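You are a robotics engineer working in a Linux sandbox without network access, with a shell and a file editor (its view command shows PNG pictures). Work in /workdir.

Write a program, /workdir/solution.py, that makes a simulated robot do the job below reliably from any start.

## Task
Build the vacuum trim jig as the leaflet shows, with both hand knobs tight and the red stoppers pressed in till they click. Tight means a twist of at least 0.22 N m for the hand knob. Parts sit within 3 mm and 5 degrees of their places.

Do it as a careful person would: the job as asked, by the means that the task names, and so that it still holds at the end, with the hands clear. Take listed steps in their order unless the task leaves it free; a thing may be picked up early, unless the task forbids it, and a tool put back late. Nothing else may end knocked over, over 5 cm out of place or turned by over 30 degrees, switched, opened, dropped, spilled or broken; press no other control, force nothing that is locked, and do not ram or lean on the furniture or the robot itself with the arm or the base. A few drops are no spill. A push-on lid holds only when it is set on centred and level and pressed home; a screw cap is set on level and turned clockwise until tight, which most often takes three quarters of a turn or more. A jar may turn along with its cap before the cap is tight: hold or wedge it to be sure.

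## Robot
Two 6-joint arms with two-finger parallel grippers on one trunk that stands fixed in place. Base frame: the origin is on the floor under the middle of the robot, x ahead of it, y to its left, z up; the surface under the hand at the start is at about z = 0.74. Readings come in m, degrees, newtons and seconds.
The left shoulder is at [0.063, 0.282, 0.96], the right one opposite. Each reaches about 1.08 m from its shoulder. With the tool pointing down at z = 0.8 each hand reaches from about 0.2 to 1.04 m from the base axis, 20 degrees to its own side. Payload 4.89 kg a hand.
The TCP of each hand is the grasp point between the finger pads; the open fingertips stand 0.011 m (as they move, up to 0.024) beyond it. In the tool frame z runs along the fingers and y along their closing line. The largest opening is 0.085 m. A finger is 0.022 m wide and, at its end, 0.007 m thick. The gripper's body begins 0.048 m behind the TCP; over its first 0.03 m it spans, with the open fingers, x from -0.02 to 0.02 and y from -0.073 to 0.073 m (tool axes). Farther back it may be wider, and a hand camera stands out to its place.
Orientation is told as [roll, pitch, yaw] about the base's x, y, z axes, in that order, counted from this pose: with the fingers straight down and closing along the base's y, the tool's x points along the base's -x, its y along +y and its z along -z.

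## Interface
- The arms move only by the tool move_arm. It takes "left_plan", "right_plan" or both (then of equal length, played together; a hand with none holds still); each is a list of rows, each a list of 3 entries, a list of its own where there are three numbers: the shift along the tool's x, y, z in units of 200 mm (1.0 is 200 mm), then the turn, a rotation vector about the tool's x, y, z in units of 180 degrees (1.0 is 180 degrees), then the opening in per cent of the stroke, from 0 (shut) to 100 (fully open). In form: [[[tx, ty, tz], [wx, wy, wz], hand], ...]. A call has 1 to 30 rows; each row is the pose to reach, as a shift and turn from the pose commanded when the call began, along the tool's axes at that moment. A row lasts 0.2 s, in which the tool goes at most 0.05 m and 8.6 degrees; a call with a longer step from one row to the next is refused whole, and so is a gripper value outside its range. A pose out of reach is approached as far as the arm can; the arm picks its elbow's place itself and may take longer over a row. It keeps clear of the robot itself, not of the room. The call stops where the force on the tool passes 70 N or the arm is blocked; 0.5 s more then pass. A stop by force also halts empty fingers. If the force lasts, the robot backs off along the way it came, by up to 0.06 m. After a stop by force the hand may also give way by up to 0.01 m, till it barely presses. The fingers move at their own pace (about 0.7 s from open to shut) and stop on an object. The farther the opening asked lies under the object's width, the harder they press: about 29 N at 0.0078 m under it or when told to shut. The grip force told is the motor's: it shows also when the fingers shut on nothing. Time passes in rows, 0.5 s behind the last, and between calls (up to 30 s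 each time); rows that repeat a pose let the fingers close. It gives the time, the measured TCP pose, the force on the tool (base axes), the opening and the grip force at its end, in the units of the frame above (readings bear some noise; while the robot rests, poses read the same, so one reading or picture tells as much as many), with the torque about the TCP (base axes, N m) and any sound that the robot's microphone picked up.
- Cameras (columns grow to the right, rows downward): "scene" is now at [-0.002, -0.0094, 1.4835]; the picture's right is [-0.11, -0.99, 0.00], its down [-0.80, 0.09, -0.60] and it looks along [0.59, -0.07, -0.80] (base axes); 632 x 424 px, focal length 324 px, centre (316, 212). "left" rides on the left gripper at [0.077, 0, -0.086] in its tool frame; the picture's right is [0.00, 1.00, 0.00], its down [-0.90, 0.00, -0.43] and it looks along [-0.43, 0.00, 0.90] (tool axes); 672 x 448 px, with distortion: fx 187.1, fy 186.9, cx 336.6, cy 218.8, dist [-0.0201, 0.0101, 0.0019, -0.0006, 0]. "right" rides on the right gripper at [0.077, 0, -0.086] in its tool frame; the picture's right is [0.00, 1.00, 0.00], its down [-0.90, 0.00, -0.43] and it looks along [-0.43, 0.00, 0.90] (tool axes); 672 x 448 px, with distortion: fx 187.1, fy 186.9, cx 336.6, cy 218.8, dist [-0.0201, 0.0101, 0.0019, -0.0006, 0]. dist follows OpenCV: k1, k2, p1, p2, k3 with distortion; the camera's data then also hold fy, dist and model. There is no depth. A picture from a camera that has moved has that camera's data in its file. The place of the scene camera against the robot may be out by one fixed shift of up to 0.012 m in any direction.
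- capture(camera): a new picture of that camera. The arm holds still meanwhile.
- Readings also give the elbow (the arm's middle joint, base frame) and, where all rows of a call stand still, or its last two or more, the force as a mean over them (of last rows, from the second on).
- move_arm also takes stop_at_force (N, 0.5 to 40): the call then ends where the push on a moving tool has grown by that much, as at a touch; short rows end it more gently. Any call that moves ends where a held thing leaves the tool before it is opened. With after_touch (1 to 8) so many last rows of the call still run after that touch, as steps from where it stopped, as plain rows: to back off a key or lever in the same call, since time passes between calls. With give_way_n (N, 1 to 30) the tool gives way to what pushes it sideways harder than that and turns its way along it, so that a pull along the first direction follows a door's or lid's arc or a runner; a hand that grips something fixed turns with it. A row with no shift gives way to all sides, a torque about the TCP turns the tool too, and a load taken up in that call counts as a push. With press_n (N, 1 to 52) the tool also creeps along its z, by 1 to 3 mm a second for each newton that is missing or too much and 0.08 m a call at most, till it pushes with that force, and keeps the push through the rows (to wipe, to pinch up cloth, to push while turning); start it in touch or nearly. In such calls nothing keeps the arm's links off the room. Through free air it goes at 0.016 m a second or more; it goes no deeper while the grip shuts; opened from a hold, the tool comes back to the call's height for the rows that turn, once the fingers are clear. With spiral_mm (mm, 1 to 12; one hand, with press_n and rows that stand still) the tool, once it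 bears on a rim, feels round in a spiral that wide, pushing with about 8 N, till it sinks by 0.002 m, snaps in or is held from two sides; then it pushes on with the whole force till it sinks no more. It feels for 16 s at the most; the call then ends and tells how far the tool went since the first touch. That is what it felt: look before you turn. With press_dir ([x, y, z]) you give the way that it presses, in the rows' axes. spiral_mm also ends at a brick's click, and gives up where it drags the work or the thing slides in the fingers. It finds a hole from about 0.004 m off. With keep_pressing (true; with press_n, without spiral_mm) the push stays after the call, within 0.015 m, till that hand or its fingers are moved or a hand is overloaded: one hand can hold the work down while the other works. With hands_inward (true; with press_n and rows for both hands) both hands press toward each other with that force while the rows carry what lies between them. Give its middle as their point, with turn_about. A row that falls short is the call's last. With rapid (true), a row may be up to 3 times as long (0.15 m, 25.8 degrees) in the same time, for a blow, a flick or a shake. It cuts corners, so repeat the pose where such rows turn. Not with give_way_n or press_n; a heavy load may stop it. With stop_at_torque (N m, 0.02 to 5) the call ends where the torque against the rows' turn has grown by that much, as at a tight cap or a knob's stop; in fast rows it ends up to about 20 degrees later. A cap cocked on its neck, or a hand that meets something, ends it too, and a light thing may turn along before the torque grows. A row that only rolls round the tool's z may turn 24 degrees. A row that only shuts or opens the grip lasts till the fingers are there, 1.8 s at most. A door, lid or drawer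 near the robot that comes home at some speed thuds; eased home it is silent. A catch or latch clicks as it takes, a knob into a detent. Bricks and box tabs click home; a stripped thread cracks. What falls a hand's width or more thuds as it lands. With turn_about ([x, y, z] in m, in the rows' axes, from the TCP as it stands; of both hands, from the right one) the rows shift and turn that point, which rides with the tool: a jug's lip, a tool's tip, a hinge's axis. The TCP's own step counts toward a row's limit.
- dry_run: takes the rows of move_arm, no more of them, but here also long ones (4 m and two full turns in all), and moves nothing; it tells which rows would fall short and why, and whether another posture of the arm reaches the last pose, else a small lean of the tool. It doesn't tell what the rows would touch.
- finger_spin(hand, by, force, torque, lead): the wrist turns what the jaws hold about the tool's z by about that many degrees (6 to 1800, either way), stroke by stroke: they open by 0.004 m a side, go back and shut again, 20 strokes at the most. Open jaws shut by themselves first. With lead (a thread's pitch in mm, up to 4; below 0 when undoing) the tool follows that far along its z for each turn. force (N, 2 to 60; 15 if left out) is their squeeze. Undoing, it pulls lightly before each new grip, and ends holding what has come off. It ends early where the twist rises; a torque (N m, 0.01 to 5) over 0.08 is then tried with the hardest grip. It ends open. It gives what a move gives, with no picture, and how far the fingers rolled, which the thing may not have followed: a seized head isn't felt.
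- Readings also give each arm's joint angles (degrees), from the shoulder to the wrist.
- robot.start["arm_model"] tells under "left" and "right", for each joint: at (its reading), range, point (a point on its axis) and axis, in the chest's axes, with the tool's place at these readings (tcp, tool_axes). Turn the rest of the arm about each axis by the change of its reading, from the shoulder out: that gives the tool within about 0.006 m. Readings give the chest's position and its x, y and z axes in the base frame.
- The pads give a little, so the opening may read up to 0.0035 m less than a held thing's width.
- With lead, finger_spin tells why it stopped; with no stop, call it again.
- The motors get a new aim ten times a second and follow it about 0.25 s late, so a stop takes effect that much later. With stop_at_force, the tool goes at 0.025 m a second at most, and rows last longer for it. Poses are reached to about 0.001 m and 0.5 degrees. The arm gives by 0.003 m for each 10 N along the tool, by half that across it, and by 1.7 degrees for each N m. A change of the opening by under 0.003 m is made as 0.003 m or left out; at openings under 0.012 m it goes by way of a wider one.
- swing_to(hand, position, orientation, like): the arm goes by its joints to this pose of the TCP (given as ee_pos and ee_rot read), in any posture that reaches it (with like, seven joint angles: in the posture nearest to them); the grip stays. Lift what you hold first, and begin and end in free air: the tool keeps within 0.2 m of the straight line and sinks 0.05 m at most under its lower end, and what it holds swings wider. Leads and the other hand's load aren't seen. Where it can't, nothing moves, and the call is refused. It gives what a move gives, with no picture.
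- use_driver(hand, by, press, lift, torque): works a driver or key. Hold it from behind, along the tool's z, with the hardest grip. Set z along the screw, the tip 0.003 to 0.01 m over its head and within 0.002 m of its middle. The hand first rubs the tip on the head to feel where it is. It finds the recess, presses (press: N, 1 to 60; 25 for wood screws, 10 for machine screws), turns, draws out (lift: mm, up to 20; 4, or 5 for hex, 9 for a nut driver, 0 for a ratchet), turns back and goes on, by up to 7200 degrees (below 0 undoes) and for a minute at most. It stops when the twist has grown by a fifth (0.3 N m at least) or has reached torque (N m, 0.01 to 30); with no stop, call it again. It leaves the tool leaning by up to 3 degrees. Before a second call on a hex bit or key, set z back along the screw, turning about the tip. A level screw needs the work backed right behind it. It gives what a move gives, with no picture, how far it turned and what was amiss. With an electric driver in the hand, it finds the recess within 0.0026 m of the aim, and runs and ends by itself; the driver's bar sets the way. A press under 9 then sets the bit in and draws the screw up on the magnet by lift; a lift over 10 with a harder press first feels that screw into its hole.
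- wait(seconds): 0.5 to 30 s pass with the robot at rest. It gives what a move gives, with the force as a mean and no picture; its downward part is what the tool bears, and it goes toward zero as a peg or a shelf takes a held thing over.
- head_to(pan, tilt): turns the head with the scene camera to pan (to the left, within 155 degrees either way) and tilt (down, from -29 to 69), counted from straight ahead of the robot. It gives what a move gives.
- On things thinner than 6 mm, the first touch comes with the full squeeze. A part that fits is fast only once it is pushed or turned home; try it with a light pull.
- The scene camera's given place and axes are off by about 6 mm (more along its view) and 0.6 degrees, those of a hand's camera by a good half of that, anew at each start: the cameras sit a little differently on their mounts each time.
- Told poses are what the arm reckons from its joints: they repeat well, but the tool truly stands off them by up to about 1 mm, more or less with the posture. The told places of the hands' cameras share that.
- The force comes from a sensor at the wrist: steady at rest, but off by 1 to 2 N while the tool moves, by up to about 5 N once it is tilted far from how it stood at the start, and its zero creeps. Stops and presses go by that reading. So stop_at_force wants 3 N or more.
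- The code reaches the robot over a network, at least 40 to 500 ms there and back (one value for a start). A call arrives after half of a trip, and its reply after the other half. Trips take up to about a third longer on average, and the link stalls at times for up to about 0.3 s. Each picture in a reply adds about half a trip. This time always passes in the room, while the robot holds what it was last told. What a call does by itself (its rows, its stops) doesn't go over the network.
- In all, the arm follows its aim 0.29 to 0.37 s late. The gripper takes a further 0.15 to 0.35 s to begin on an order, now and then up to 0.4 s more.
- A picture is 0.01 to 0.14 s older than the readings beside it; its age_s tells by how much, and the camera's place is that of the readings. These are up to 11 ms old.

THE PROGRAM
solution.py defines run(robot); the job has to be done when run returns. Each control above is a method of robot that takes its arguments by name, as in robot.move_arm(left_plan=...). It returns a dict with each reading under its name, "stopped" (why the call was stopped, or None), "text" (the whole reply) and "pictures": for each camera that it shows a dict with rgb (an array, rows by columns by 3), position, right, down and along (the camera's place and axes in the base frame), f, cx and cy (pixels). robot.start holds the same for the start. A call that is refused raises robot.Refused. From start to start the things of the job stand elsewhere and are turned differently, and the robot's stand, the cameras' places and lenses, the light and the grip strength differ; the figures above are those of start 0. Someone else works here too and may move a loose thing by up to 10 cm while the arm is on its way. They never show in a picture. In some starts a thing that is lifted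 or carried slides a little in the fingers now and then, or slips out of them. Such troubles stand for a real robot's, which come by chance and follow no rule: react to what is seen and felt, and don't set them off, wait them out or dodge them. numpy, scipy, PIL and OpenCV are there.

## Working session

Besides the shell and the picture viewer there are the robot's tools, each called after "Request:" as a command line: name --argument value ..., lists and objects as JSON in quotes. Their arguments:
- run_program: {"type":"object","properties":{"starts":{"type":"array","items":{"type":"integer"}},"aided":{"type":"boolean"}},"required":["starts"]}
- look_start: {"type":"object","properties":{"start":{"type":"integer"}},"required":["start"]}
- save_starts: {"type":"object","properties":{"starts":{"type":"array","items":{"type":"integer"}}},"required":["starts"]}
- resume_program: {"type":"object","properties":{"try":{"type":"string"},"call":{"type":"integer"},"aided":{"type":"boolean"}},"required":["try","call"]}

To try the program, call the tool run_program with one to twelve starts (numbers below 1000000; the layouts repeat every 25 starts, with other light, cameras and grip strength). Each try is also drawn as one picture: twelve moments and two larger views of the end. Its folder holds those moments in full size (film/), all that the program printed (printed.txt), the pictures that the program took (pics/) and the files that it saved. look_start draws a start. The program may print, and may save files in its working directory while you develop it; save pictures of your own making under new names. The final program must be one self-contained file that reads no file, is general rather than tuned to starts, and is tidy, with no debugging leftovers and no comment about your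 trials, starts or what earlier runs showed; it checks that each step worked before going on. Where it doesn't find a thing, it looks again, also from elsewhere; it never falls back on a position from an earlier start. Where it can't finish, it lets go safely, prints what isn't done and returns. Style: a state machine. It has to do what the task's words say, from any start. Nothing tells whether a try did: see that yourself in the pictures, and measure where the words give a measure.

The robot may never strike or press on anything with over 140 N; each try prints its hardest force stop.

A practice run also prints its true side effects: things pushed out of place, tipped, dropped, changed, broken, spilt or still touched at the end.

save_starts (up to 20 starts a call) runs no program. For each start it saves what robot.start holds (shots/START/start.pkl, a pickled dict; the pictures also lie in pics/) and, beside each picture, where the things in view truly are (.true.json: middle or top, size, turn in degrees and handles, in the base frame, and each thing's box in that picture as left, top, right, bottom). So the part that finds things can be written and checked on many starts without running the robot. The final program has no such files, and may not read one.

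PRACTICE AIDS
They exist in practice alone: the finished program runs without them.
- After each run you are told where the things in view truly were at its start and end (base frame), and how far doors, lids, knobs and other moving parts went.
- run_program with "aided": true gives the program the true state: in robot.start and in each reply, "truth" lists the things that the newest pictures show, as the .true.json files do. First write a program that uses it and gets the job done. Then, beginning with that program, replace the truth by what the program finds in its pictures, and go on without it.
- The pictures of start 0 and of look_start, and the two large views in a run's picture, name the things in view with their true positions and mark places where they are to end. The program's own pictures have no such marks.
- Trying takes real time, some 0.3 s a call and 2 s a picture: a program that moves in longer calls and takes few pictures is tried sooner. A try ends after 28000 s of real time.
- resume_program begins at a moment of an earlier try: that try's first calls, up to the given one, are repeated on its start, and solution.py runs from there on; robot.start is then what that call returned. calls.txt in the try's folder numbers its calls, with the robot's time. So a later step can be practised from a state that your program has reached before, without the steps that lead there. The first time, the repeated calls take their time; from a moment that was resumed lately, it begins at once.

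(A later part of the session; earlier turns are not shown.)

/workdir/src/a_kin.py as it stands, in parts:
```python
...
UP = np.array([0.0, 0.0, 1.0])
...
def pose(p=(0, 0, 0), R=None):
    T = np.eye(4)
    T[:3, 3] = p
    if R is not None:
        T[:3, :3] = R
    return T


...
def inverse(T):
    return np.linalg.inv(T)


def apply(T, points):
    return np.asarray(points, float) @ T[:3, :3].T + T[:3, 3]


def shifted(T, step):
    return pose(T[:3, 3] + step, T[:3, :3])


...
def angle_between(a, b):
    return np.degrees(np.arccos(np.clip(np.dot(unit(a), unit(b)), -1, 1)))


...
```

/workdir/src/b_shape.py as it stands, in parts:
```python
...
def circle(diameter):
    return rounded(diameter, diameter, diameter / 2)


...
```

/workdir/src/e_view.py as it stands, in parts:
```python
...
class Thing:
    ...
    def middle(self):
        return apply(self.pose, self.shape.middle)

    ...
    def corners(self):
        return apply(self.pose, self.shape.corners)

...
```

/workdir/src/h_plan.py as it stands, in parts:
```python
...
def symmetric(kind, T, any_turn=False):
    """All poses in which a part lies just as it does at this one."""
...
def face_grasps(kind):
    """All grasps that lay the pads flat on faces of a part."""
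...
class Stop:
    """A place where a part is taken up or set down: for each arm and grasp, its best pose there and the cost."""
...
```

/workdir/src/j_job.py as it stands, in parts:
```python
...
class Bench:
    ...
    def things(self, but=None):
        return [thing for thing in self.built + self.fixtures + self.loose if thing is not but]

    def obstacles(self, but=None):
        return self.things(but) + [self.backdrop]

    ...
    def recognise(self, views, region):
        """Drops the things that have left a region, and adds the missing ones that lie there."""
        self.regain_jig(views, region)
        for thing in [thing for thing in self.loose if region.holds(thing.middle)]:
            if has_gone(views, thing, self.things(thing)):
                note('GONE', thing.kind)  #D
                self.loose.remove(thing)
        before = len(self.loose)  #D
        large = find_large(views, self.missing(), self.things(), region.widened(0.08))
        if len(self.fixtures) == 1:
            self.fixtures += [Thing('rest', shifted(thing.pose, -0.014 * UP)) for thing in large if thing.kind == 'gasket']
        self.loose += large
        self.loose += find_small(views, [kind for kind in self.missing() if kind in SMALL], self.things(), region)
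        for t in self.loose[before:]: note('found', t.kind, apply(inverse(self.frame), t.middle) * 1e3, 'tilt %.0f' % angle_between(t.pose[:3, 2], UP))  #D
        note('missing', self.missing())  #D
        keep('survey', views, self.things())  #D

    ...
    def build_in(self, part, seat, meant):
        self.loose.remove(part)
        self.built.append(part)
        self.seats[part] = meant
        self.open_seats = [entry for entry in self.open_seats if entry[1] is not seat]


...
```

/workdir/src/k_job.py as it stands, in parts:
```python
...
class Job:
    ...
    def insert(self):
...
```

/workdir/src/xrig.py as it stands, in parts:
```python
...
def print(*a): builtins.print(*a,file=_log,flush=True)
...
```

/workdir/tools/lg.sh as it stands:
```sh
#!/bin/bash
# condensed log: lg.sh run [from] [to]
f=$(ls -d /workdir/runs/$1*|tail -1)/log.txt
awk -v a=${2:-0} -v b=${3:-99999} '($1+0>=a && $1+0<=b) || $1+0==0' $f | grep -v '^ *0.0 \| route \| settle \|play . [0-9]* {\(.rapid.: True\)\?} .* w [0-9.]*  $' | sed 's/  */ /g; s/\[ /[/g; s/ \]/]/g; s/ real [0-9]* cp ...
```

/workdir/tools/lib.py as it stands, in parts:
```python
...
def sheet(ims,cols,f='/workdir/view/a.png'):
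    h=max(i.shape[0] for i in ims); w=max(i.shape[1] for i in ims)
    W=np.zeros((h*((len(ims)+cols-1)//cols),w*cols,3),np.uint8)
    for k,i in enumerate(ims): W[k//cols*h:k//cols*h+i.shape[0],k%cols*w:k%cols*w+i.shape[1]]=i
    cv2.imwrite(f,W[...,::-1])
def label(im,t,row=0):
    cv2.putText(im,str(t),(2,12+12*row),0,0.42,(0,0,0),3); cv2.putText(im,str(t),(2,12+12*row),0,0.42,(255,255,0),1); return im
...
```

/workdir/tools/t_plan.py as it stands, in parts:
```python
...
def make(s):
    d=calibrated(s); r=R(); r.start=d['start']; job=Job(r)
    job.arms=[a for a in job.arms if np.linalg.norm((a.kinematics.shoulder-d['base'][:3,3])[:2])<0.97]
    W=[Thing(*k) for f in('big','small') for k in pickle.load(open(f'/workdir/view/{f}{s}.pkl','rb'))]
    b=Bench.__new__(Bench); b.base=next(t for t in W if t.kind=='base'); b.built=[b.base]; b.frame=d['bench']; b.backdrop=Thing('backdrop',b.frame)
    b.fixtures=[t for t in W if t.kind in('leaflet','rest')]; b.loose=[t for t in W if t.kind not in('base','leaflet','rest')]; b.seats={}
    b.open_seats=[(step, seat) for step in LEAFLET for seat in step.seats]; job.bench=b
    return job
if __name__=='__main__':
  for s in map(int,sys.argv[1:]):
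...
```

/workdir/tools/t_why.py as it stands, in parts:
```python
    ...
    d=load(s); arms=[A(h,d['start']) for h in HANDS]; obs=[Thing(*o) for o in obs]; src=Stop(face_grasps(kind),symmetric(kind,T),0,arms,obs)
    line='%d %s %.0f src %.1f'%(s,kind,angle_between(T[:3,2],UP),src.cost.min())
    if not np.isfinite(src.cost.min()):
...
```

```bash
cd /workdir; W=330 tools/lg.sh 035 | grep -v "== tighten" | head -150; cat /tmp/plan.txt
```

```text
 698.2 resume /workdir/runs/035_start20 698.2
 698.2 resumed /workdir/runs/032_start20/state_0414_698.2.pkl
 698.2 ['stopper', 'stopper', 'dowel', 'dowel', 'knob', 'crown', 'knob', 'rack'] ['leaflet', 'rest'] ['base', 'ball', 'ball', 'bushing', 'bushing', 'long wall', 'long wall', 'hose wall', 'baffle', 'plain wall', 'gasket', 'nest', 'ring', 'ring']
 698.2 == choose call 414 ring
 698.2 == inspect call 414 knob
 705.0 inspect knob moved 0.8 0.0 tilt 0 knob 132/0.67
 705.0 == plan call 418 knob
 705.0 plan knob right cost 0.9 tilts 0 0 w 0.012 seat [-80. 0. 106.] drop 0.0
 705.0 == fetch call 418 knob
 715.9 fetch knob moved 0.4 0.7 edges 0.65 colour 0.53 len 52
 719.4 play r 10 {'stop_at_force': 6} off [-0.19 0.09 0.08] F [-0.3 0.5 0.4] w 26.4 
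 721.2 gripped 13.2 for 12.0 34.3
 721.2 == carry call 423 knob
 724.6 == aim call 424 knob
 724.6 hold [0.91 -0.04 0.8] [-0.03 1.39 -0.04] edges 0.68 colour 0.82
 724.6 base seen [-0.39 0.05 0.19] [-0.06 0. 0.09] length 553 edges 0.74
 733.0 == thread call 430 knob
 734.8 play r 5 {'stop_at_force': 4} off [-0.59 -0.15 3.72] F [-0.2 0.2 0.2] w 12.8 stopped in row 5 (right hand): FORCE 
 734.8 touch [0.32 -0.67 5.72]
 740.4 play r 23 {'press_n': 4, 'press_dir': [0.019197442399689672, -0.003490008130480341, 0.9998096209021794]} off [-0.75 -1.15 0.03] F [-5.5 -3.8 3.] w 12.8 
 742.6 pull -5.0
 752.6 play r 12 {'stop_at_torque': 0.16, 'rapid': True} off [-0.45 -1.16 0.32] F [-6.8 -4.9 0.5] w 12.8 
 752.6 stroke 2 turned 180 [0] twist 0.07 [-6.8 -4.9 0.5] w 12.8
 761.6 play r 12 {'stop_at_torque': 0.16, 'rapid': True} off [0.05 -0.95 0.02] F [-3.6 -2.4 1.6] w 12.8 
 761.6 stroke 3 turned 180 [0] twist 0.04 [-3.6 -2.4 1.6] w 12.8
 770.8 play r 12 {'stop_at_torque': 0.16, 'rapid': True} off [-0.25 -1.15 -0.3] F [-8.3 -5. 1.6] w 12.8 
 770.8 stroke 4 turned 180 [0] twist 0.07 [-8.3 -5. 1.6] w 12.8
 779.9 play r 13 {'stop_at_torque': 0.16, 'rapid': True} off [0.46 -0.95 -0.07] F [-4. -1.9 0.3] w 12.8 
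 779.9 stroke 5 turned 180 [0] twist 0.06 [-4. -1.9 0.3] w 12.8
 788.7 play r 12 {'stop_at_torque': 0.16, 'rapid': True} off [0.35 -0.76 -0.08] F [0.6 -2.6 0.6] w 12.8 
 788.7 stroke 6 turned 180 [0] twist 0.04 [0.6 -2.6 0.6] w 12.8
 796.9 play r 12 {'stop_at_torque': 0.16, 'rapid': True} off [-0.45 -0.85 -0.32] F [-2.3 -3.7 0.7] w 12.8 
 796.9 stroke 7 turned 180 [0] twist 0.05 [-2.3 -3.7 0.7] w 12.8
 806.0 play r 13 {'stop_at_torque': 0.16, 'rapid': True} off [0.16 -1.05 -0.47] F [-0.9 -4. 1.2] w 12.8 
 806.0 stroke 8 turned 180 [0] twist 0.04 [-0.9 -4. 1.2] w 12.8
 815.0 play r 13 {'stop_at_torque': 0.16, 'rapid': True} off [-0.15 -0.65 -0.07] F [1.3 -2.8 0.6] w 12.8 
 815.0 stroke 9 turned 180 [0] twist 0.05 [1.3 -2.8 0.6] w 12.8
 823.2 play r 12 {'stop_at_torque': 0.16, 'rapid': True} off [-0.85 -1.05 0.15] F [-3.3 -3.5 1.] w 12.8 
 823.2 stroke 10 turned 180 [0] twist 0.04 [-3.3 -3.5 1.] w 12.8
 831.0 play r 12 {'stop_at_torque': 0.16, 'rapid': True} off [0.05 -0.05 0.83] F [-0.7 0.8 -0.2] w 12.8 stopped in row 7 (right hand): the torque grew by the amount asked 
 834.8 stroke 11 turned 105 [0. 0.22 0.26 0.36] twist 0.36 [1.4 -0.5 -0.2] w 12.8
 834.8 == release call 457 knob
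 836.7 == verify call 458 knob
 836.7 base seen [-0.47 0.18 0.14] [-0.06 0. -0.03] length 979 edges 0.82
 836.7 SEATED knob [0.57 -0.08 -0.15] [-0.26 -0.09 -0.17] level [0.45 -0.14 -0.01] edges 0.59 colour 0.99
 836.7 == choose call 459 knob
 836.7 == inspect call 459 knob
 848.9 inspect knob moved 0.4 0.4 tilt 102 knob 243/0.54 dowel 15/0.32 knob 243/0.54
 848.9 == plan call 465 knob
 848.9 plan knob right cost 7.3 tilts 57 45 w 0.044 seat ASIDE 0 drop 0.0
 848.9 == fetch call 465 knob
 859.9 fetch knob moved 1.6 0.5 edges 0.67 colour 0.67 len 61
 863.6 play r 11 {'stop_at_force': 6} off [-0.25 -0.08 0.12] F [-2.1 -0.8 2.] w 58.0 
 866.0 gripped 44.0 for 44.0 34.5
 866.0 == set_aside call 469 knob
 866.0 SETBACK 1 the knob had to be put down too often
 870.8 hold [0.44 0.05 -0.02] [-0.02 0.96 0.01] edges 0.54 colour 0.94
 874.4 play r 10 {'stop_at_force': 4} off [-0.11 -0.25 0.25] F [0.8 0.6 0.4] w 44.0 
 874.4 aside knob foot -0.8 [0.8 0.6 0.4]
 876.6 == choose call 473 knob
 876.6 == inspect call 473 knob
 883.3 inspect knob moved 0.6 0.2 tilt 0 knob 139/0.63
 883.3 == plan call 477 knob
 883.3 plan knob left cost 0.8 tilts 0 0 w 0.012 seat [80. 0. 106.] drop 0.0
 883.3 == fetch call 477 knob
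 895.0 fetch knob moved 0.5 0.7 edges 0.60 colour 1.00 len 53
 898.7 play l 11 {'stop_at_force': 6} off [-0.02 0.21 -1.34] F [1.3 -0.6 -0.5] w 26.0 
 900.7 gripped 13.2 for 12.0 35.0
 900.7 == carry call 482 knob
 905.1 == aim call 483 knob
 905.1 hold [0.05 -0. 0.4] [-0. 0.32 -0.01] edges 0.80 colour 1.00
 905.1 base seen [0.32 -0.24 0.12] [-0.07 -0.02 -0.08] length 695 edges 0.87
 913.5 == thread call 489 knob
 915.2 play l 5 {'stop_at_force': 4} off [-0.44 -0.7 3.7] F [1. -1.4 -0.2] w 12.8 stopped in row 4 (left hand): FORCE 
 915.2 touch [0.8 -0.41 5.7]
 920.8 play l 23 {'press_n': 4, 'press_dir': [0.0017453283658983084, 0.001745325707611866, 0.9999969538288951]} off [-0.51 -1.03 0.03] F [-2.2 -7.8 3.3] w 12.8 
 923.0 pull -8.9
 933.1 play l 12 {'stop_at_torque': 0.16, 'rapid': True} off [-0.61 -0.83 0.02] F [1.2 -3.5 0.4] w 12.8 
 933.1 stroke 2 turned 180 [0] twist 0.04 [1.2 -3.5 0.4] w 12.8
 941.7 play l 12 {'stop_at_torque': 0.16, 'rapid': True} off [-1.11 -0.03 0.13] F [-3.2 -1.7 0.4] w 12.8 
 941.7 stroke 3 turned 180 [0] twist 0.04 [-3.2 -1.7 0.4] w 12.8
 949.9 play l 12 {'stop_at_torque': 0.16, 'rapid': True} off [-1.11 -1.33 0.1] F [-6.2 -5. 1.6] w 12.8 
 949.9 stroke 4 turned 180 [0] twist 0.04 [-6.2 -5. 1.6] w 12.8
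 958.9 play l 13 {'stop_at_torque': 0.16, 'rapid': True} off [-1. -0.24 -0.07] F [-4. -0.9 -0.1] w 12.8 
 958.9 stroke 5 turned 180 [0] twist 0.03 [-4. -0.9 -0.1] w 12.8
 967.1 play l 12 {'stop_at_torque': 0.16, 'rapid': True} off [-0.61 -1.23 0.05] F [-4.4 -4.8 -0.8] w 12.8 
 967.1 stroke 6 turned 180 [0] twist 0.05 [-4.4 -4.8 -0.8] w 12.8
 976.2 play l 13 {'stop_at_torque': 0.16, 'rapid': True} off [0.09 -0.53 -0.07] F [0.6 -3.2 0.5] w 12.8 
 976.2 stroke 7 turned 180 [0] twist 0.04 [0.6 -3.2 0.5] w 12.8
 984.8 play l 12 {'stop_at_torque': 0.16, 'rapid': True} off [0.19 -0.53 0.1] F [0.6 -1.3 2.6] w 12.8 
 984.8 stroke 8 turned 180 [0] twist 0.04 [0.6 -1.3 2.6] w 12.8
 993.4 play l 12 {'stop_at_torque': 0.16, 'rapid': True} off [0.29 -0.53 0.13] F [0.6 -1.1 -0.9] w 12.8 
 993.4 stroke 9 turned 180 [0] twist 0.05 [0.6 -1.1 -0.9] w 12.8
1001.5 play l 12 {'stop_at_torque': 0.16, 'rapid': True} off [0.49 -0.53 0.45] F [1. -1.8 0.3] w 12.8 
1001.5 stroke 10 turned 180 [0] twist 0.05 [1. -1.8 0.3] w 12.8
1009.0 play l 12 {'stop_at_torque': 0.16, 'rapid': True} off [-1.11 0.07 0.43] F [1.1 0.4 0.3] w 12.8 stopped in row 8 (left hand): the torque grew by the amount asked 
1012.6 stroke 11 turned 113 [0. 0.22 0.25 0.39] twist 0.39 [0.4 0.3 -0.1] w 13.2
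1012.6 == release call 516 knob
1014.8 == verify call 517 knob
1014.8 base seen [-0.72 0.44 -0.] [-0.03 0.02 -0.09] length 663 edges 0.78
1014.8 SEATED knob [0.3 -0.24 -0.07] [0.1 0.1 0.26] level [0.29 -0.21 0.] edges 0.50 colour 1.00
1014.8 == choose call 518 knob
1014.8 == inspect call 518 dowel
1020.9 inspect dowel moved 0.6 0.0 tilt 0 dowel 23/0.55 dowel 24/0.55
1020.9 == plan call 522 dowel
1020.9 plan dowel left cost 0.6 tilts 15 15 w 0.01 seat [-28. 0. 100.] drop 0.0
1020.9 == fetch call 522 dowel
1026.2 fetch dowel moved 0.7 0.0 edges 0.51 colour 1.00 len 18
1030.0 play l 11 {'stop_at_force': 6} off [0.16 -0.28 -0.] F [0.1 -0.6 -0.6] w 22.8 
1031.5 gripped 10.0 for 10.0 34.1
1031.5 == carry call 526 dowel
1035.2 == aim call 527 dowel
1035.2 hold [0.49 0.01 0.5] [0. -0.59 0.] edges 0.70 colour 0.50
1035.2 base seen [-0.27 0.07 0.09] [-0.06 0.01 0.06] length 651 edges 0.83
1035.2 host nest [-0.01 0.24] edges 0.84
1037.1 == insert call 529 dowel
1037.1 over part off [0.21 0.18 14.22] [-0.06 -0.43 74.79] F [0.2 -1.6 -0.6] T [0.22 0.09 -0.07]
1039.1 play l 5 {'stop_at_force': 4} off [-0.37 -0.24 -0.03] F [-0.6 -0.9 -1.1] w 10.0 
1039.1 entered part off [0.49 -0.3 7.72] [-0.13 -0.35 74.8] F [-0.6 -0.9 -1.1] T [0.1 0.09 -0.04]
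1040.7 play l 3 {'stop_at_force': 8} off [-0.37 -0.44 -0.38] F [-1.8 -0.8 -0.9] w 10.0 
1040.7 home part off [0.69 -0.3 -0.38] [-0.13 -0.35 74.8] F [-1.8 -0.8 -0.9] T [0.09 0.03 -0.05]
1040.7 hold [-0.15 0. -0.21] [0. 0.18 0.] edges 0.51 colour 0.15
1040.7 height 0.1
1040.7 == release call 532 dowel
1043.3 == verify call 533 dowel
1043.3 base seen [-0.01 0.1 0.08] [-0.05 -0.02 -0.] length 645 edges 0.86
1043.3 SEATED dowel [0.27 -0.4 -0.15] [0. -0.05 0.] level [0.08 -0.23 -0.01] edges 0.46 colour 0.97
1043.3 == choose call 534 dowel
1043.3 == inspect call 534 dowel
1050.8 inspect dowel moved 0.3 0.0 tilt 0 dowel 27/0.48 dowel 27/0.48
1050.8 == plan call 538 dowel
1050.8 plan dowel left cost 0.6 tilts 15 15 w 0.01 seat [28. 0. 100.] drop 0.0
1050.8 == fetch call 538 dowel
1056.2 fetch dowel moved 0.1 0.0 edges 0.47 colour 1.00 len 18
1059.9 play l 11 {'stop_at_force': 6} off [0.25 0.03 -0.04] F [0.2 -0.8 0.] w 23.6 
1061.7 gripped 10.0 for 10.0 33.9
1061.7 == carry call 542 dowel
1065.8 == aim call 543 dowel
1065.8 hold [-0.29 -0. 0.03] [-0.01 -1.02 -0.] edges 0.61 colour 0.71
1065.8 base seen [0.14 -0.25 0.17] [-0.06 0.03 -0.] length 677 edges 0.84
1065.8 host nest [0.11 0.2] edges 0.84
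1069.4 == insert call 546 dowel
1069.4 over part off [-0.08 -0.2 13.64] [-0.04 0.08 75.22] F [0.2 -1.1 -0.4] T [0.14 0.09 -0.07]
1071.2 play l 4 {'stop_at_force': 4} off [-0.23 0.4 0.09] F [-0.2 -2. 0.3] w 10.0 
1071.2 entered part off [0.22 -0.5 8.44] [-0.04 0.08 75.22] F [-0.2 -2. 0.3] T [0.2 0.1 -0.09]
1072.8 play l 3 {'stop_at_force': 8} off [0.07 0.3 -0.17] F [0.1 -1.2 -0.2] w 10.0 
1072.8 home part off [0.32 -0.2 -0.26] [-0.04 0.08 75.22] F [0.1 -1.2 -0.2] T [0.14 0.1 -0.07]
1072.8 hold [-0.08 -0.01 -0.16] [-0.02 0.79 -0.] edges 0.46 colour 0.44
1072.8 height 0.1
1072.8 == release call 549 dowel
0 57s/15  | ball r 1.1 t2/2 R92>92 | long wall l 1.4 t10/10 R0>0 | hose wall l inf t50/50 BAD | knob l 5.8 t57/45 R102>0 | knob r 1.4 t3/3 R102>102 | knob r 5.5 t57/45 R102>0
1 19s/3  | knob l 5.8 t57/45 R102>0 | knob l 0.7 t15/15 R102>102 | knob l 5.8 t42/60 R102>0
2 42s/6  | knob l 1.3 t3/3 R102>102 | knob l 5.5 t57/45 R102>0 | knob l 5.6 t57/45 R102>0
4 20s/3  | knob l 0.5 t0/0 R102>102 | knob l 5.7 t42/60 R102>0 | knob l 5.5 t57/45 R102>0
5 44s/5  | knob l 3.4 t12/12 R102>102 | knob r 5.5 t57/45 R102>0 | knob l 1.3 t3/3 R102>102 | knob r 5.5 t57/45 R102>0
6 45s/6  | knob r 1.3 t3/3 R102>102 | knob r 5.5 t57/45 R102>0 | knob l 5.8 t42/60 R102>0
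7 37s/6  | knob l 5.6 t57/45 R102>0 | knob r 2.8 t15/15 R54>54 falls102 | knob r 5.5 t57/45 R102>0
8 37s/5  | plain wall r 5.0 t40/40 R0>0 | knob r 5.7 t42/60 R102>0 | knob l 7.9 t34/45 R56>0
9 39s/4  | knob l 3.2 t12/12 R102>102 | knob r 5.5 t57/45 R102>0 | knob r 1.4 t3/3 R102>102 | knob r 5.5 t57/45 R102>0
10 43s/5  | no ball | knob r 5.3 t15/63 R180>102 | knob r 5.7 t42/60 R102>0 | knob l 4.5 t19/19 R102>102 | knob r 5.6 t57/45 R102>0
11 44s/5  | knob l 1.4 t3/3 R102>102 | knob r 5.5 t57/45 R102>0 | knob l 1.8 t3/3 R102>102 | knob l 5.5 t57/45 R102>0
12 74s/24  | knob r 1.3 t3/3 R102>102 | knob r 5.5 t57/45 R102>0 | dowel l inf t147/165 BAD | stopper l inf t110/165 BAD
13 44s/6  | knob l 5.3 t15/63 R180>102 | knob r 5.5 t57/45 R102>0 | knob r 7.4 t32/45 R56>0
14 57s/13  | knob r 2.7 t12/12 R89>102 | knob r 5.6 t57/45 R102>0 | knob r 5.4 t30/19 R81>102 | knob r 5.6 t57/45 R102>0 | dowel l inf t93/165 BAD
15 49s/7  | knob l 5.4 t15/63 R180>102 | knob r 5.7 t42/60 R102>0 | knob l 5.5 t57/45 R102>0
16 134s/24  | no ball | long wall l 2.3 t30/30 R0>0 | plain wall r 1.1 t0/0 R0>0 | gasket l 5.8 t40/40 | knob l 0.2 t0/0 R180>180 | knob r 5.4 t60/18 R180>102 | knob l 5.5 t57/45 R102>0 | knob l 0.1 t0/0 R90>90 falls102 | knob l 0.2 t0/0 R102>102 | knob l 0.2 t0/0 R102>102 | knob l 0.2 t0/0 R102>102 | knob l 0.2 t0/0 R102>102 | knob l 0.2 t0/0 R102>102 BAD | dowel l inf t165/165 BAD | dowel l inf t165/165 BAD | stopper l 6.9 t30/45 R72>0
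17 81s/38  | gasket l 5.9 t40/40 | ring l inf t165/165 BAD | knob l 1.3 t3/3 R102>102 | knob l 5.5 t57/45 R102>0 | knob r 4.5 t19/19 R102>102 | knob r 5.5 t57/45 R102>0
18 42s/6  | knob l 5.8 t42/60 R102>0 | knob r 4.0 t50/12 R91>102 | knob r 5.5 t57/45 R102>0
19 42s/5  | knob l 2.6 t2/12 R92>102 | knob r 5.5 t57/45 R102>0 | knob l 1.3 t3/3 R102>102 | knob r 5.6 t57/45 R102>0
21 49s/6  | plain wall l inf t50/50 BAD | knob l 0.5 t0/0 R180>180 | knob l 5.4 t60/18 R180>102 | knob l 5.5 t57/45 R102>0 | knob l 3.2 t33/12 R90>102 | knob r 5.5 t57/45 R102>0
22 69s/26  | bushing r 1.6 t2/2 R77>77 | long wall l 6.4 t30/30 | knob l 4.9 t13/63 R178>102 | knob r 5.5 t57/45 R102>0 | knob l 1.4 t3/3 R102>102 | knob r 5.5 t57/45 R102>0
23 40s/5  | knob l 5.3 t52/45 R97>0 | knob l 4.8 t42/12 R72>102 | knob l 5.5 t57/45 R102>0
24 47s/6  | gasket l 6.1 t40/40 | shift 25 | knob r 2.0 t12/12 R102>102 | knob r 5.6 t57/45 R102>0 | knob r 4.3 t48/12 R92>102 | knob r 5.5 t57/45 R102>0
```

View /workdir/runs/035_start20/film.png

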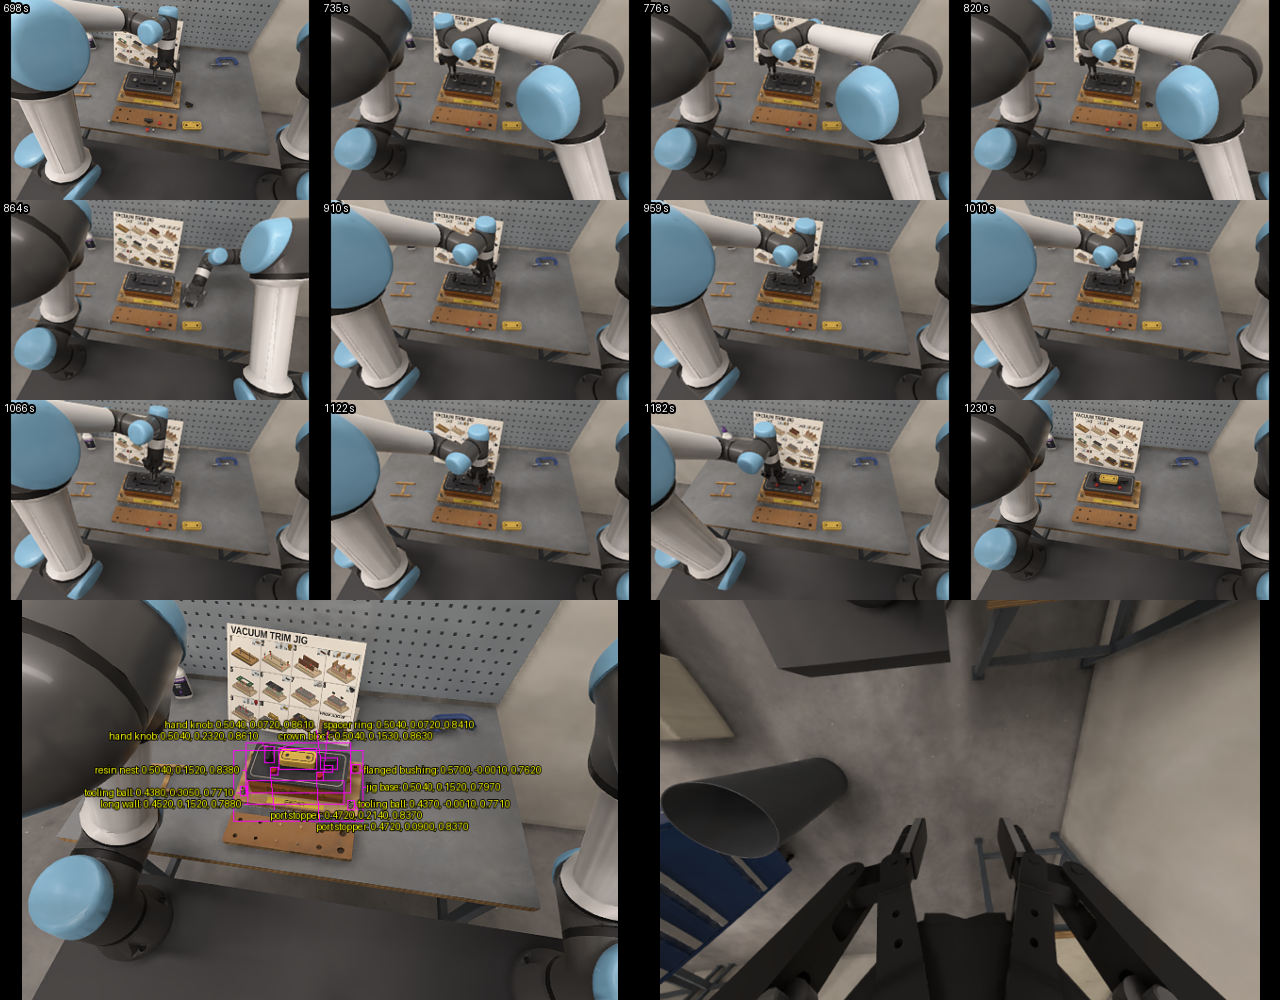

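```bash
cd /workdir; W=420 tools/lg.sh 035 1072 | sed "s/\['clock.*//" | head -120
```

```text
1072.8 play l 3 {'stop_at_force': 8} off [0.07 0.3 -0.17] F [0.1 -1.2 -0.2] w 10.0 
1072.8 home part off [0.32 -0.2 -0.26] [-0.04 0.08 75.22] F [0.1 -1.2 -0.2] T [0.14 0.1 -0.07]
1072.8 hold [-0.08 -0.01 -0.16] [-0.02 0.79 -0.] edges 0.46 colour 0.44
1072.8 height 0.1
1072.8 == release call 549 dowel
1075.3 == verify call 550 dowel
1075.3 base seen [0.12 -0.06 0.26] [-0.05 0.03 -0.01] length 656 edges 0.85
1075.3 SEATED dowel [-0.82 -0.68 -0.36] [-0.15 -0.08 0.] level [-0.16 -0.21 -0.01] edges 0.62 colour 0.98
1075.3 == choose call 551 dowel
1075.3 == inspect call 551 stopper
1081.9 inspect stopper moved 0.3 0.0 tilt 0 stopper 90/0.76
1081.9 == plan call 555 stopper
1081.9 plan stopper left cost 1.3 tilts 15 15 w 0.018000000000000002 seat [62. -32. 87.] drop 0.0
1081.9 == fetch call 555 stopper
1087.8 fetch stopper moved 0.4 0.0 edges 0.85 colour 1.00 len 24
1091.5 play l 11 {'stop_at_force': 6} off [0.69 -0.17 -0.25] F [-0.2 -0.5 -0.2] w 31.6 
1093.3 gripped 17.6 for 18.0 34.7
1093.3 == carry call 559 stopper
1096.7 == aim call 560 stopper
1096.7 hold [0.04 -0. 0.61] [-0.01 -0.39 -0.] edges 0.76 colour 1.00
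1096.7 base seen [0.01 0.17 0.32] [-0.02 0.01 0.04] length 707 edges 0.78
1096.7 host nest [0.06 0.12] edges 0.75
1098.7 == insert call 562 stopper
1098.7 over part off [0.28 0.05 11.08] [-0.23 -0.21 90.18] F [-0.2 -1.2 -0.2] T [0.15 0.03 -0.07]
1100.7 play l 5 {'stop_at_force': 4} off [0.06 -0.18 -0.01] F [-0.4 -1. 0.3] w 17.6 
1100.7 entered part off [0.38 0.05 4.88] [-0.23 -0.21 90.18] F [-0.4 -1. 0.3] T [0.12 -0.02 -0.05]
1102.1 play l 2 {'stop_at_force': 8} off [0.26 0.12 0.2] F [0.6 -0.7 -0.2] w 17.6 
1102.1 home part off [0.08 0.25 0.18] [-0.23 -0.21 90.18] F [0.6 -0.7 -0.2] T [0.08 0.13 -0.06]
1102.1 hold [-0.6 -0.02 0.34] [-0.02 -0.78 -0.] edges 0.74 colour 1.00
1102.1 height -0.1
1102.1 == release call 565 stopper
1104.6 == press call 566 stopper
1111.4 play l 18 {'stop_at_force': 10} off [0.16 -0.29 13.89] F [0. -0.8 1.2] w 0.0 stopped in row 13 (left hand): FORCE 
1111.4 press 10 height -0.1 [0. -0.8 1.2] -150.0] / chest position: [0.0001, 0.0002, 0.96] / chest axes: [[1.0, 0.0, 0.0], [0.0, 1.0, 0.0], [0.0, 0.0, 1.0]] / head pan, tilt: [8.7, 57.8] / stopped in row 13 (left hand): the force on the tool changed by as much as was asked; the commanded pose now lies on the row's line, as far along as the tool got ['stopped', 'text', 'clock', 'left_ee_pos', 'left_ee_rot', 'left_ft_f
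1116.0 play l 15 {'stop_at_force': 20} off [0.26 -0.09 13.59] F [-0.8 0. 1.5] w 0.0 stopped in row 13 (left hand): FORCE 
1116.0 press 20 height -0.4 [-0.8 0. 1.5] -150.0] / chest position: [0.0001, 0.0002, 0.96] / chest axes: [[1.0, 0.0, 0.0], [0.0, 1.0, 0.0], [0.0, 0.0, 1.0]] / head pan, tilt: [8.7, 57.8] / stopped in row 13 (left hand): the force on the tool changed by as much as was asked; the commanded pose now lies on the row's line, as far along as the tool got ['stopped', 'text', 'clock', 'left_ee_pos', 'left_ee_rot', 'left_ft_f
1121.1 play l 14 {'stop_at_force': 30} off [0.16 0.11 12.29] F [-5.6 3.6 26.4] w 0.0 heard: snap
1121.1 press 30 height -1.7 [-5.6 3.6 26.4] s: [-95.1, -26.4, 0.0, 123.7, 97.4, 89.8, -0.4] / right_elbow: [0.0839, -0.233, 1.3409] / left joints allow a turn about the tool's z of: [190.0, -150.0] / chest position: [-0.0004, 0.0002, 0.96] / chest axes: [[1.0, 0.0, 0.0006], [0.0, 1.0, 0.0], [-0.0006, 0.0, 1.0]] / head pan, tilt: [8.7, 57.8] / heard: snap ['stopped', 'text', 'clock', 'left_ee_pos', 'left_ee_rot', 'lef
1126.2 play l 15 {'stop_at_force': 40} off [0.56 0.51 12.29] F [-5.8 3. 27.1] w 0.0 
1126.2 press 40 height -1.7 [-5.8 3. 27.1] _joint angles: [-95.1, -26.4, 0.0, 123.7, 97.4, 89.8, -0.4] / right_elbow: [0.0839, -0.233, 1.3409] / left joints allow a turn about the tool's z of: [190.0, -150.0] / chest position: [-0.0004, 0.0002, 0.96] / chest axes: [[1.0, 0.0, 0.0006], [0.0, 1.0, 0.0], [-0.0006, 0.0, 1.0]] / head pan, tilt: [8.7, 57.8] ['stopped', 'text', 'clock', 'left_ee_pos', 'left_ee_rot', 'left_f
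1128.7 == verify call 577 stopper
1128.7 base seen [-0.31 -0.23 0.06] [-0.04 0. -0.01] length 857 edges 0.78
1128.7 SEATED stopper [-0.09 -0.35 -0.55] [-0.01 0.08 0.] level [-0.07 -0.38 -0.03] edges 0.91 colour 1.00
1128.7 == choose call 578 stopper
1128.7 == inspect call 578 stopper
1135.8 inspect stopper moved 1.2 0.0 tilt 0 stopper 60/0.77
1135.8 == plan call 582 stopper
1135.8 plan stopper left cost 1.9 tilts 0 0 w 0.018000000000000002 seat [-62. -32. 87.] drop 0.0
1135.8 == fetch call 582 stopper
1141.9 fetch stopper moved 0.4 0.0 edges 0.84 colour 0.82 len 20
1145.7 play l 11 {'stop_at_force': 6} off [0.78 0.15 -0.04] F [0.4 -0.4 -0.4] w 32.0 
1147.5 gripped 17.6 for 18.0 34.8
1147.5 == carry call 586 stopper
1150.9 == aim call 587 stopper
1150.9 hold [-0.52 0.01 -0.16] [0.02 -1.52 0.] edges 0.46 colour 1.00
1150.9 base seen [0.26 0.44 0.05] [-0.08 -0. 0.01] length 903 edges 0.74
1150.9 host nest [0.04 0.32] edges 0.79
1159.3 == insert call 593 stopper
1159.3 over part off [-0.1 -0.14 10.48] [-0.08 0.04 104.99] F [1.3 -0.1 0.] T [0.02 0.21 -0.02]
1161.1 play l 4 {'stop_at_force': 4} off [-0.23 0.4 0.38] F [1.1 0. -0.6] w 17.6 
1161.1 entered part off [-0.1 -0.14 5.88] [-0.08 0.04 104.99] F [1.1 0. -0.6] T [-0.07 0.04 -0.01]
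1162.5 play l 2 {'stop_at_force': 8} off [-0.23 0. 0.38] F [-0.3 -0.3 0.] w 17.6 
1162.5 home part off [0.3 -0.14 -0.02] [-0.08 0.04 104.99] F [-0.3 -0.3 0.] T [-0.05 0.02 -0.01]
1162.5 hold [-0.48 0.01 0.26] [0.01 -1.22 0.] edges 0.57 colour 1.00
1162.5 height 0.2
1162.5 == release call 596 stopper
1165.0 == press call 597 stopper
1171.2 play l 18 {'stop_at_force': 10} off [-0.13 0.54 14.02] F [0.6 -0.8 1.2] w 0.0 stopped in row 13 (left hand): FORCE 
1171.2 press 10 height 0.0 [0.6 -0.8 1.2] -150.0] / chest position: [0.0001, 0.0002, 0.96] / chest axes: [[1.0, 0.0, 0.0], [0.0, 1.0, 0.0], [0.0, 0.0, 1.0]] / head pan, tilt: [8.7, 57.8] / stopped in row 13 (left hand): the force on the tool changed by as much as was asked; the commanded pose now lies on the row's line, as far along as the tool got ['stopped', 'text', 'clock', 'left_ee_pos', 'left_ee_rot', 'left_ft_f
1175.8 play l 15 {'stop_at_force': 20} off [0.47 -0.56 13.02] F [0.3 -0.7 -0.2] w 0.0 stopped in row 13 (left hand): FORCE heard: snap
1175.8 press 20 height -1.0 [0.3 -0.7 -0.2] t position: [0.0001, 0.0002, 0.96] / chest axes: [[1.0, 0.0, 0.0], [0.0, 1.0, 0.0], [0.0, 0.0, 1.0]] / head pan, tilt: [8.7, 57.8] / heard: snap / stopped in row 13 (left hand): the force on the tool changed by as much as was asked; the commanded pose now lies on the row's line, as far along as the tool got ['stopped', 'text', 'clock', 'left_ee_pos', 'left_ee_rot', 'left_ft
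1181.1 play l 15 {'stop_at_force': 30} off [0.17 -0.16 13.02] F [-0.3 0.1 1.2] w 0.0 stopped in row 15 (left hand): FORCE 
1181.1 press 30 height -1.0 [-0.3 0.1 1.2] -150.0] / chest position: [0.0002, 0.0002, 0.96] / chest axes: [[1.0, 0.0, 0.0], [0.0, 1.0, 0.0], [0.0, 0.0, 1.0]] / head pan, tilt: [8.7, 57.8] / stopped in row 15 (left hand): the force on the tool changed by as much as was asked; the commanded pose now lies on the row's line, as far along as the tool got ['stopped', 'text', 'clock', 'left_ee_pos', 'left_ee_rot', 'left_ft_
1186.3 play l 15 {'stop_at_force': 40} off [-0.13 0.04 12.42] F [-10.6 0.6 33.8] w 0.0 
1186.3 press 40 height -1.6 [-10.6 0.6 33.8] ngles: [-95.1, -26.4, 0.0, 123.7, 97.4, 89.8, -0.4] / right_elbow: [0.0839, -0.233, 1.3409] / left joints allow a turn about the tool's z of: [200.0, -150.0] / chest position: [-0.0007, -0.0003, 0.96] / chest axes: [[1.0, 0.0, 0.0008], [0.0, 1.0, 0.0002], [-0.0008, -0.0002, 1.0]] / head pan, tilt: [8.7, 57.8] ['stopped', 'text', 'clock', 'left_ee_pos', 'left_ee_rot', 'left
1188.7 == verify call 608 stopper
1188.7 base seen [0.06 -0.12 -0.2] [-0.05 -0.02 -0.01] length 922 edges 0.77
1188.7 SEATED stopper [0.03 -0.2 -0.52] [0. 0.02 -0.] level [0.06 -0.31 -0.03] edges 0.93 colour 1.00
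1188.7 == choose call 609 stopper
1188.7 == plan call 609 crown
1188.7 plan crown right cost 0.8 tilts 0 0 w 0.042 seat [0. 0. 112.] drop 0.0
1188.7 == fetch call 609 crown
1197.5 fetch crown moved 0.2 0.0 edges 0.94 colour 0.99 len 259
1201.0 play r 10 {'stop_at_force': 6} off [0.21 0.04 0.12] F [0.6 0.2 0.] w 58.0 
1203.3 gripped 42.0 for 42.0 34.6
1203.3 == carry call 614 crown
1207.4 == aim call 615 crown
1207.4 hold [0.17 0.03 0.43] [-0.03 -0.07 -0.] edges 0.91 colour 0.99
1207.4 base seen [-0.44 -0.26 0.02] [-0.05 0. 0.08] length 588 edges 0.84
1207.4 host dowel [0.09 -0.13] edges 0.00
1207.4 host dowel [-0.15 -0.1] edges 0.00
1217.4 == insert call 622 crown
1217.4 over part off [0.03 -0.37 24.36] [0.04 0.43 -179.96] F [0.7 0.6 0.] T [-0.08 0.13 0.03]
1219.4 play r 5 {'stop_at_force': 4} off [0.06 0.67 1.03] F [0.7 0.6 0.] w 42.0 
1219.4 entered part off [-0.47 -0.17 18.56] [0.04 0.43 -179.96] F [0.7 0.6 0.] T [-0.07 0.12 0.04]
1221.8 play r 7 {'stop_at_force': 8} off [-0.14 0.67 0.5] F [0.7 0.5 1.4] w 42.0 
1221.8 home part off [-0.47 -0.37 -0.64] [0.04 0.43 -179.96] F [0.7 0.5 1.4] T [-0.04 0.07 0.03]
1221.8 hold [-0.03 0. -0.01] [0.01 -0.05 -0.01] edges 0.92 colour 0.99
1221.8 height 0.5
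1221.8 == release call 625 crown
1224.3 == verify call 626 crown
1224.3 base seen [0.18 0.13 0.01] [-0.05 0. 0.04] length 609 edges 0.87
1224.3 SEATED crown [-0.8 -0.48 0.25] [0.07 -0.14 0.06] level [-0.82 -0.52 0.12] edges 0.94 colour 0.99
1224.3 == choose call 627 crown
1224.3 == finish call 627 crown
```

```bash
cd /workdir; cat > /tmp/p.py <<'E'
import sys; sys.path.insert(0,'/workdir/tools')
from ed import *
E
cat tools/ed.py; cat > tools/t_bad.py <<'E'
from t_plan import *
def top(job,mark,S=1.1):
    im=np.full((int(620*S),int(1150*S),3),235,np.uint8); Fi=inverse(job.bench.frame)
    px=lambda P:np.int32(np.c_[(apply(Fi,P)[:,0]*1e3+575)*S,(300-apply(Fi,P)[:,1]*1e3)*S])
    for t in sorted(job.bench.things(),key=lambda t:t.corners[:,2].max()):
        for pc in t.shape.pieces:
            h=cv2.convexHull(px(apply(t.pose,pc))); cv2.polylines(im,[h],True,(255,0,0) if t is mark else (0,0,0),1)
        cv2.putText(im,t.kind,tuple(px(t.middle[None])[0].tolist()),0,0.35,(0,0,200),1)
    for a in job.arms:
        for r in (0.8,0.85):
            c=px(a.kinematics.shoulder[None])[0]; cv2.circle(im,tuple(c.tolist()),int(r*1e3*S),(0,160,0),1)
    return im
if __name__=='__main__':
  ims=[]
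  for arg in sys.argv[1:]:
    s,kind=arg.split(':'); s=int(s); job=make(s); b=job.bench
    while b.open_seats[0][0].kind!=kind:
        step,seat=b.open_seats[0]; mine=[t for t in b.loose if t.kind==step.kind]
        if mine: mine[0].pose=b.base.pose@seat; b.build_in(mine[0],seat,seat)
        else: b.open_seats.pop(0)
    step=b.open_seats[0][0]; bad=None
    for th in [t for t in b.loose if t.kind==kind]:
        obs=job.obstacles(th); src=Stop(face_grasps(kind),symmetric(kind,th.pose),0,job.arms,obs)
        out=[]
        for st,seat in b.open_seats:
            if st is step:
                P=np.array([T for T in symmetric(kind,shifted(b.base.pose@seat,step.drop*UP),kind=='knob') if T[2,2]>0]); out.append(Stop(face_grasps(kind),P,0,job.arms,obs,kind=='knob').cost.min())
        print(s,kind,apply(inverse(b.frame),th.middle)*1e3,'tilt %.0f'%angle_between(th.pose[:3,2],UP),'src %.1f'%src.cost.min(),'dst',np.array(out),'dist',[round(np.linalg.norm((th.middle-a.kinematics.shoulder)[:2]),3) for a in job.arms])
        if not np.isfinite(src.cost.min()) or bad is None: bad=th
    ims.append(label(top(job,bad,0.62),arg))
  sheet(ims,2)
E
cd tools; export OMP_NUM_THREADS=1 OPENBLAS_NUM_THREADS=1; python t_bad.py "0:hose wall" 3:gasket 12:dowel 12:stopper 14:dowel 16:dowel 17:ring "21:plain wall"
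```

```text
def sub(f,a,b,n=1):
    f=f if f.startswith('/') else '/workdir/src/'+f
    s=open(f).read(); assert s.count(a)>=1,(f,a); assert n==0 or s.count(a)==1,('many',f,a); open(f,'w').write(s.replace(a,b))
def between(f,a,b,new):
    f='/workdir/src/'+f; s=open(f).read(); i=s.index(a); j=len(s) if b is None else s.index(b,i); open(f,'w').write(s[:i]+new+s[j:])
0 hose wall [261.4  251.38  27.5 ] tilt 0 src inf dst [0.54] dist [np.float64(1.06), np.float64(0.755)]
3 gasket [-422.81  -39.08   16.  ] tilt 0 src 0.9 dst [0.25] dist [np.float64(1.053), np.float64(1.252)]
12 dowel [ 142.01 -257.36   17.13] tilt 0 src 0.0 dst [0.02 0.02] dist [np.float64(0.563), np.float64(0.713)]
12 dowel [-337.41  229.53   19.47] tilt 30 src inf dst [0.02 0.02] dist [np.float64(1.197), np.float64(1.271)]
12 stopper [ 231.86 -217.28   10.7 ] tilt 0 src 0.0 dst [0.18 0.18] dist [np.float64(0.591), np.float64(0.622)]
12 stopper [ 143.65 -110.59    8.89] tilt 69 src inf dst [0.18 0.18] dist [np.float64(0.707), np.float64(0.718)]
14 dowel [-235.22 -173.89   16.93] tilt 0 src 0.0 dst [0.02 0.02] dist [np.float64(0.369), np.float64(0.729)]
14 dowel [ 115.1  -239.99    7.13] tilt 87 src 0.3 dst [0.02 0.02] dist [np.float64(0.592), np.float64(0.396)]
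16 dowel [-120.72  132.86   17.09] tilt 0 src inf dst [0.19 0.02] dist [np.float64(1.092), np.float64(1.027)]
16 dowel [-206.94 -212.58   16.94] tilt 0 src 0.0 dst [0.19 0.02] dist [np.float64(0.811), np.float64(1.017)]
17 ring [  17.01 -249.27    5.34] tilt 0 src 0.5 dst [0. 0.] dist [np.float64(0.587), np.float64(0.892)]
17 ring [-46.91 124.     4.97] tilt 0 src inf dst [0. 0.] dist [np.float64(0.951), np.float64(0.994)]
21 plain wall [-46.39 159.11  27.5 ] tilt 0 src inf dst [0.55] dist [np.float64(1.031), np.float64(1.022)]
```

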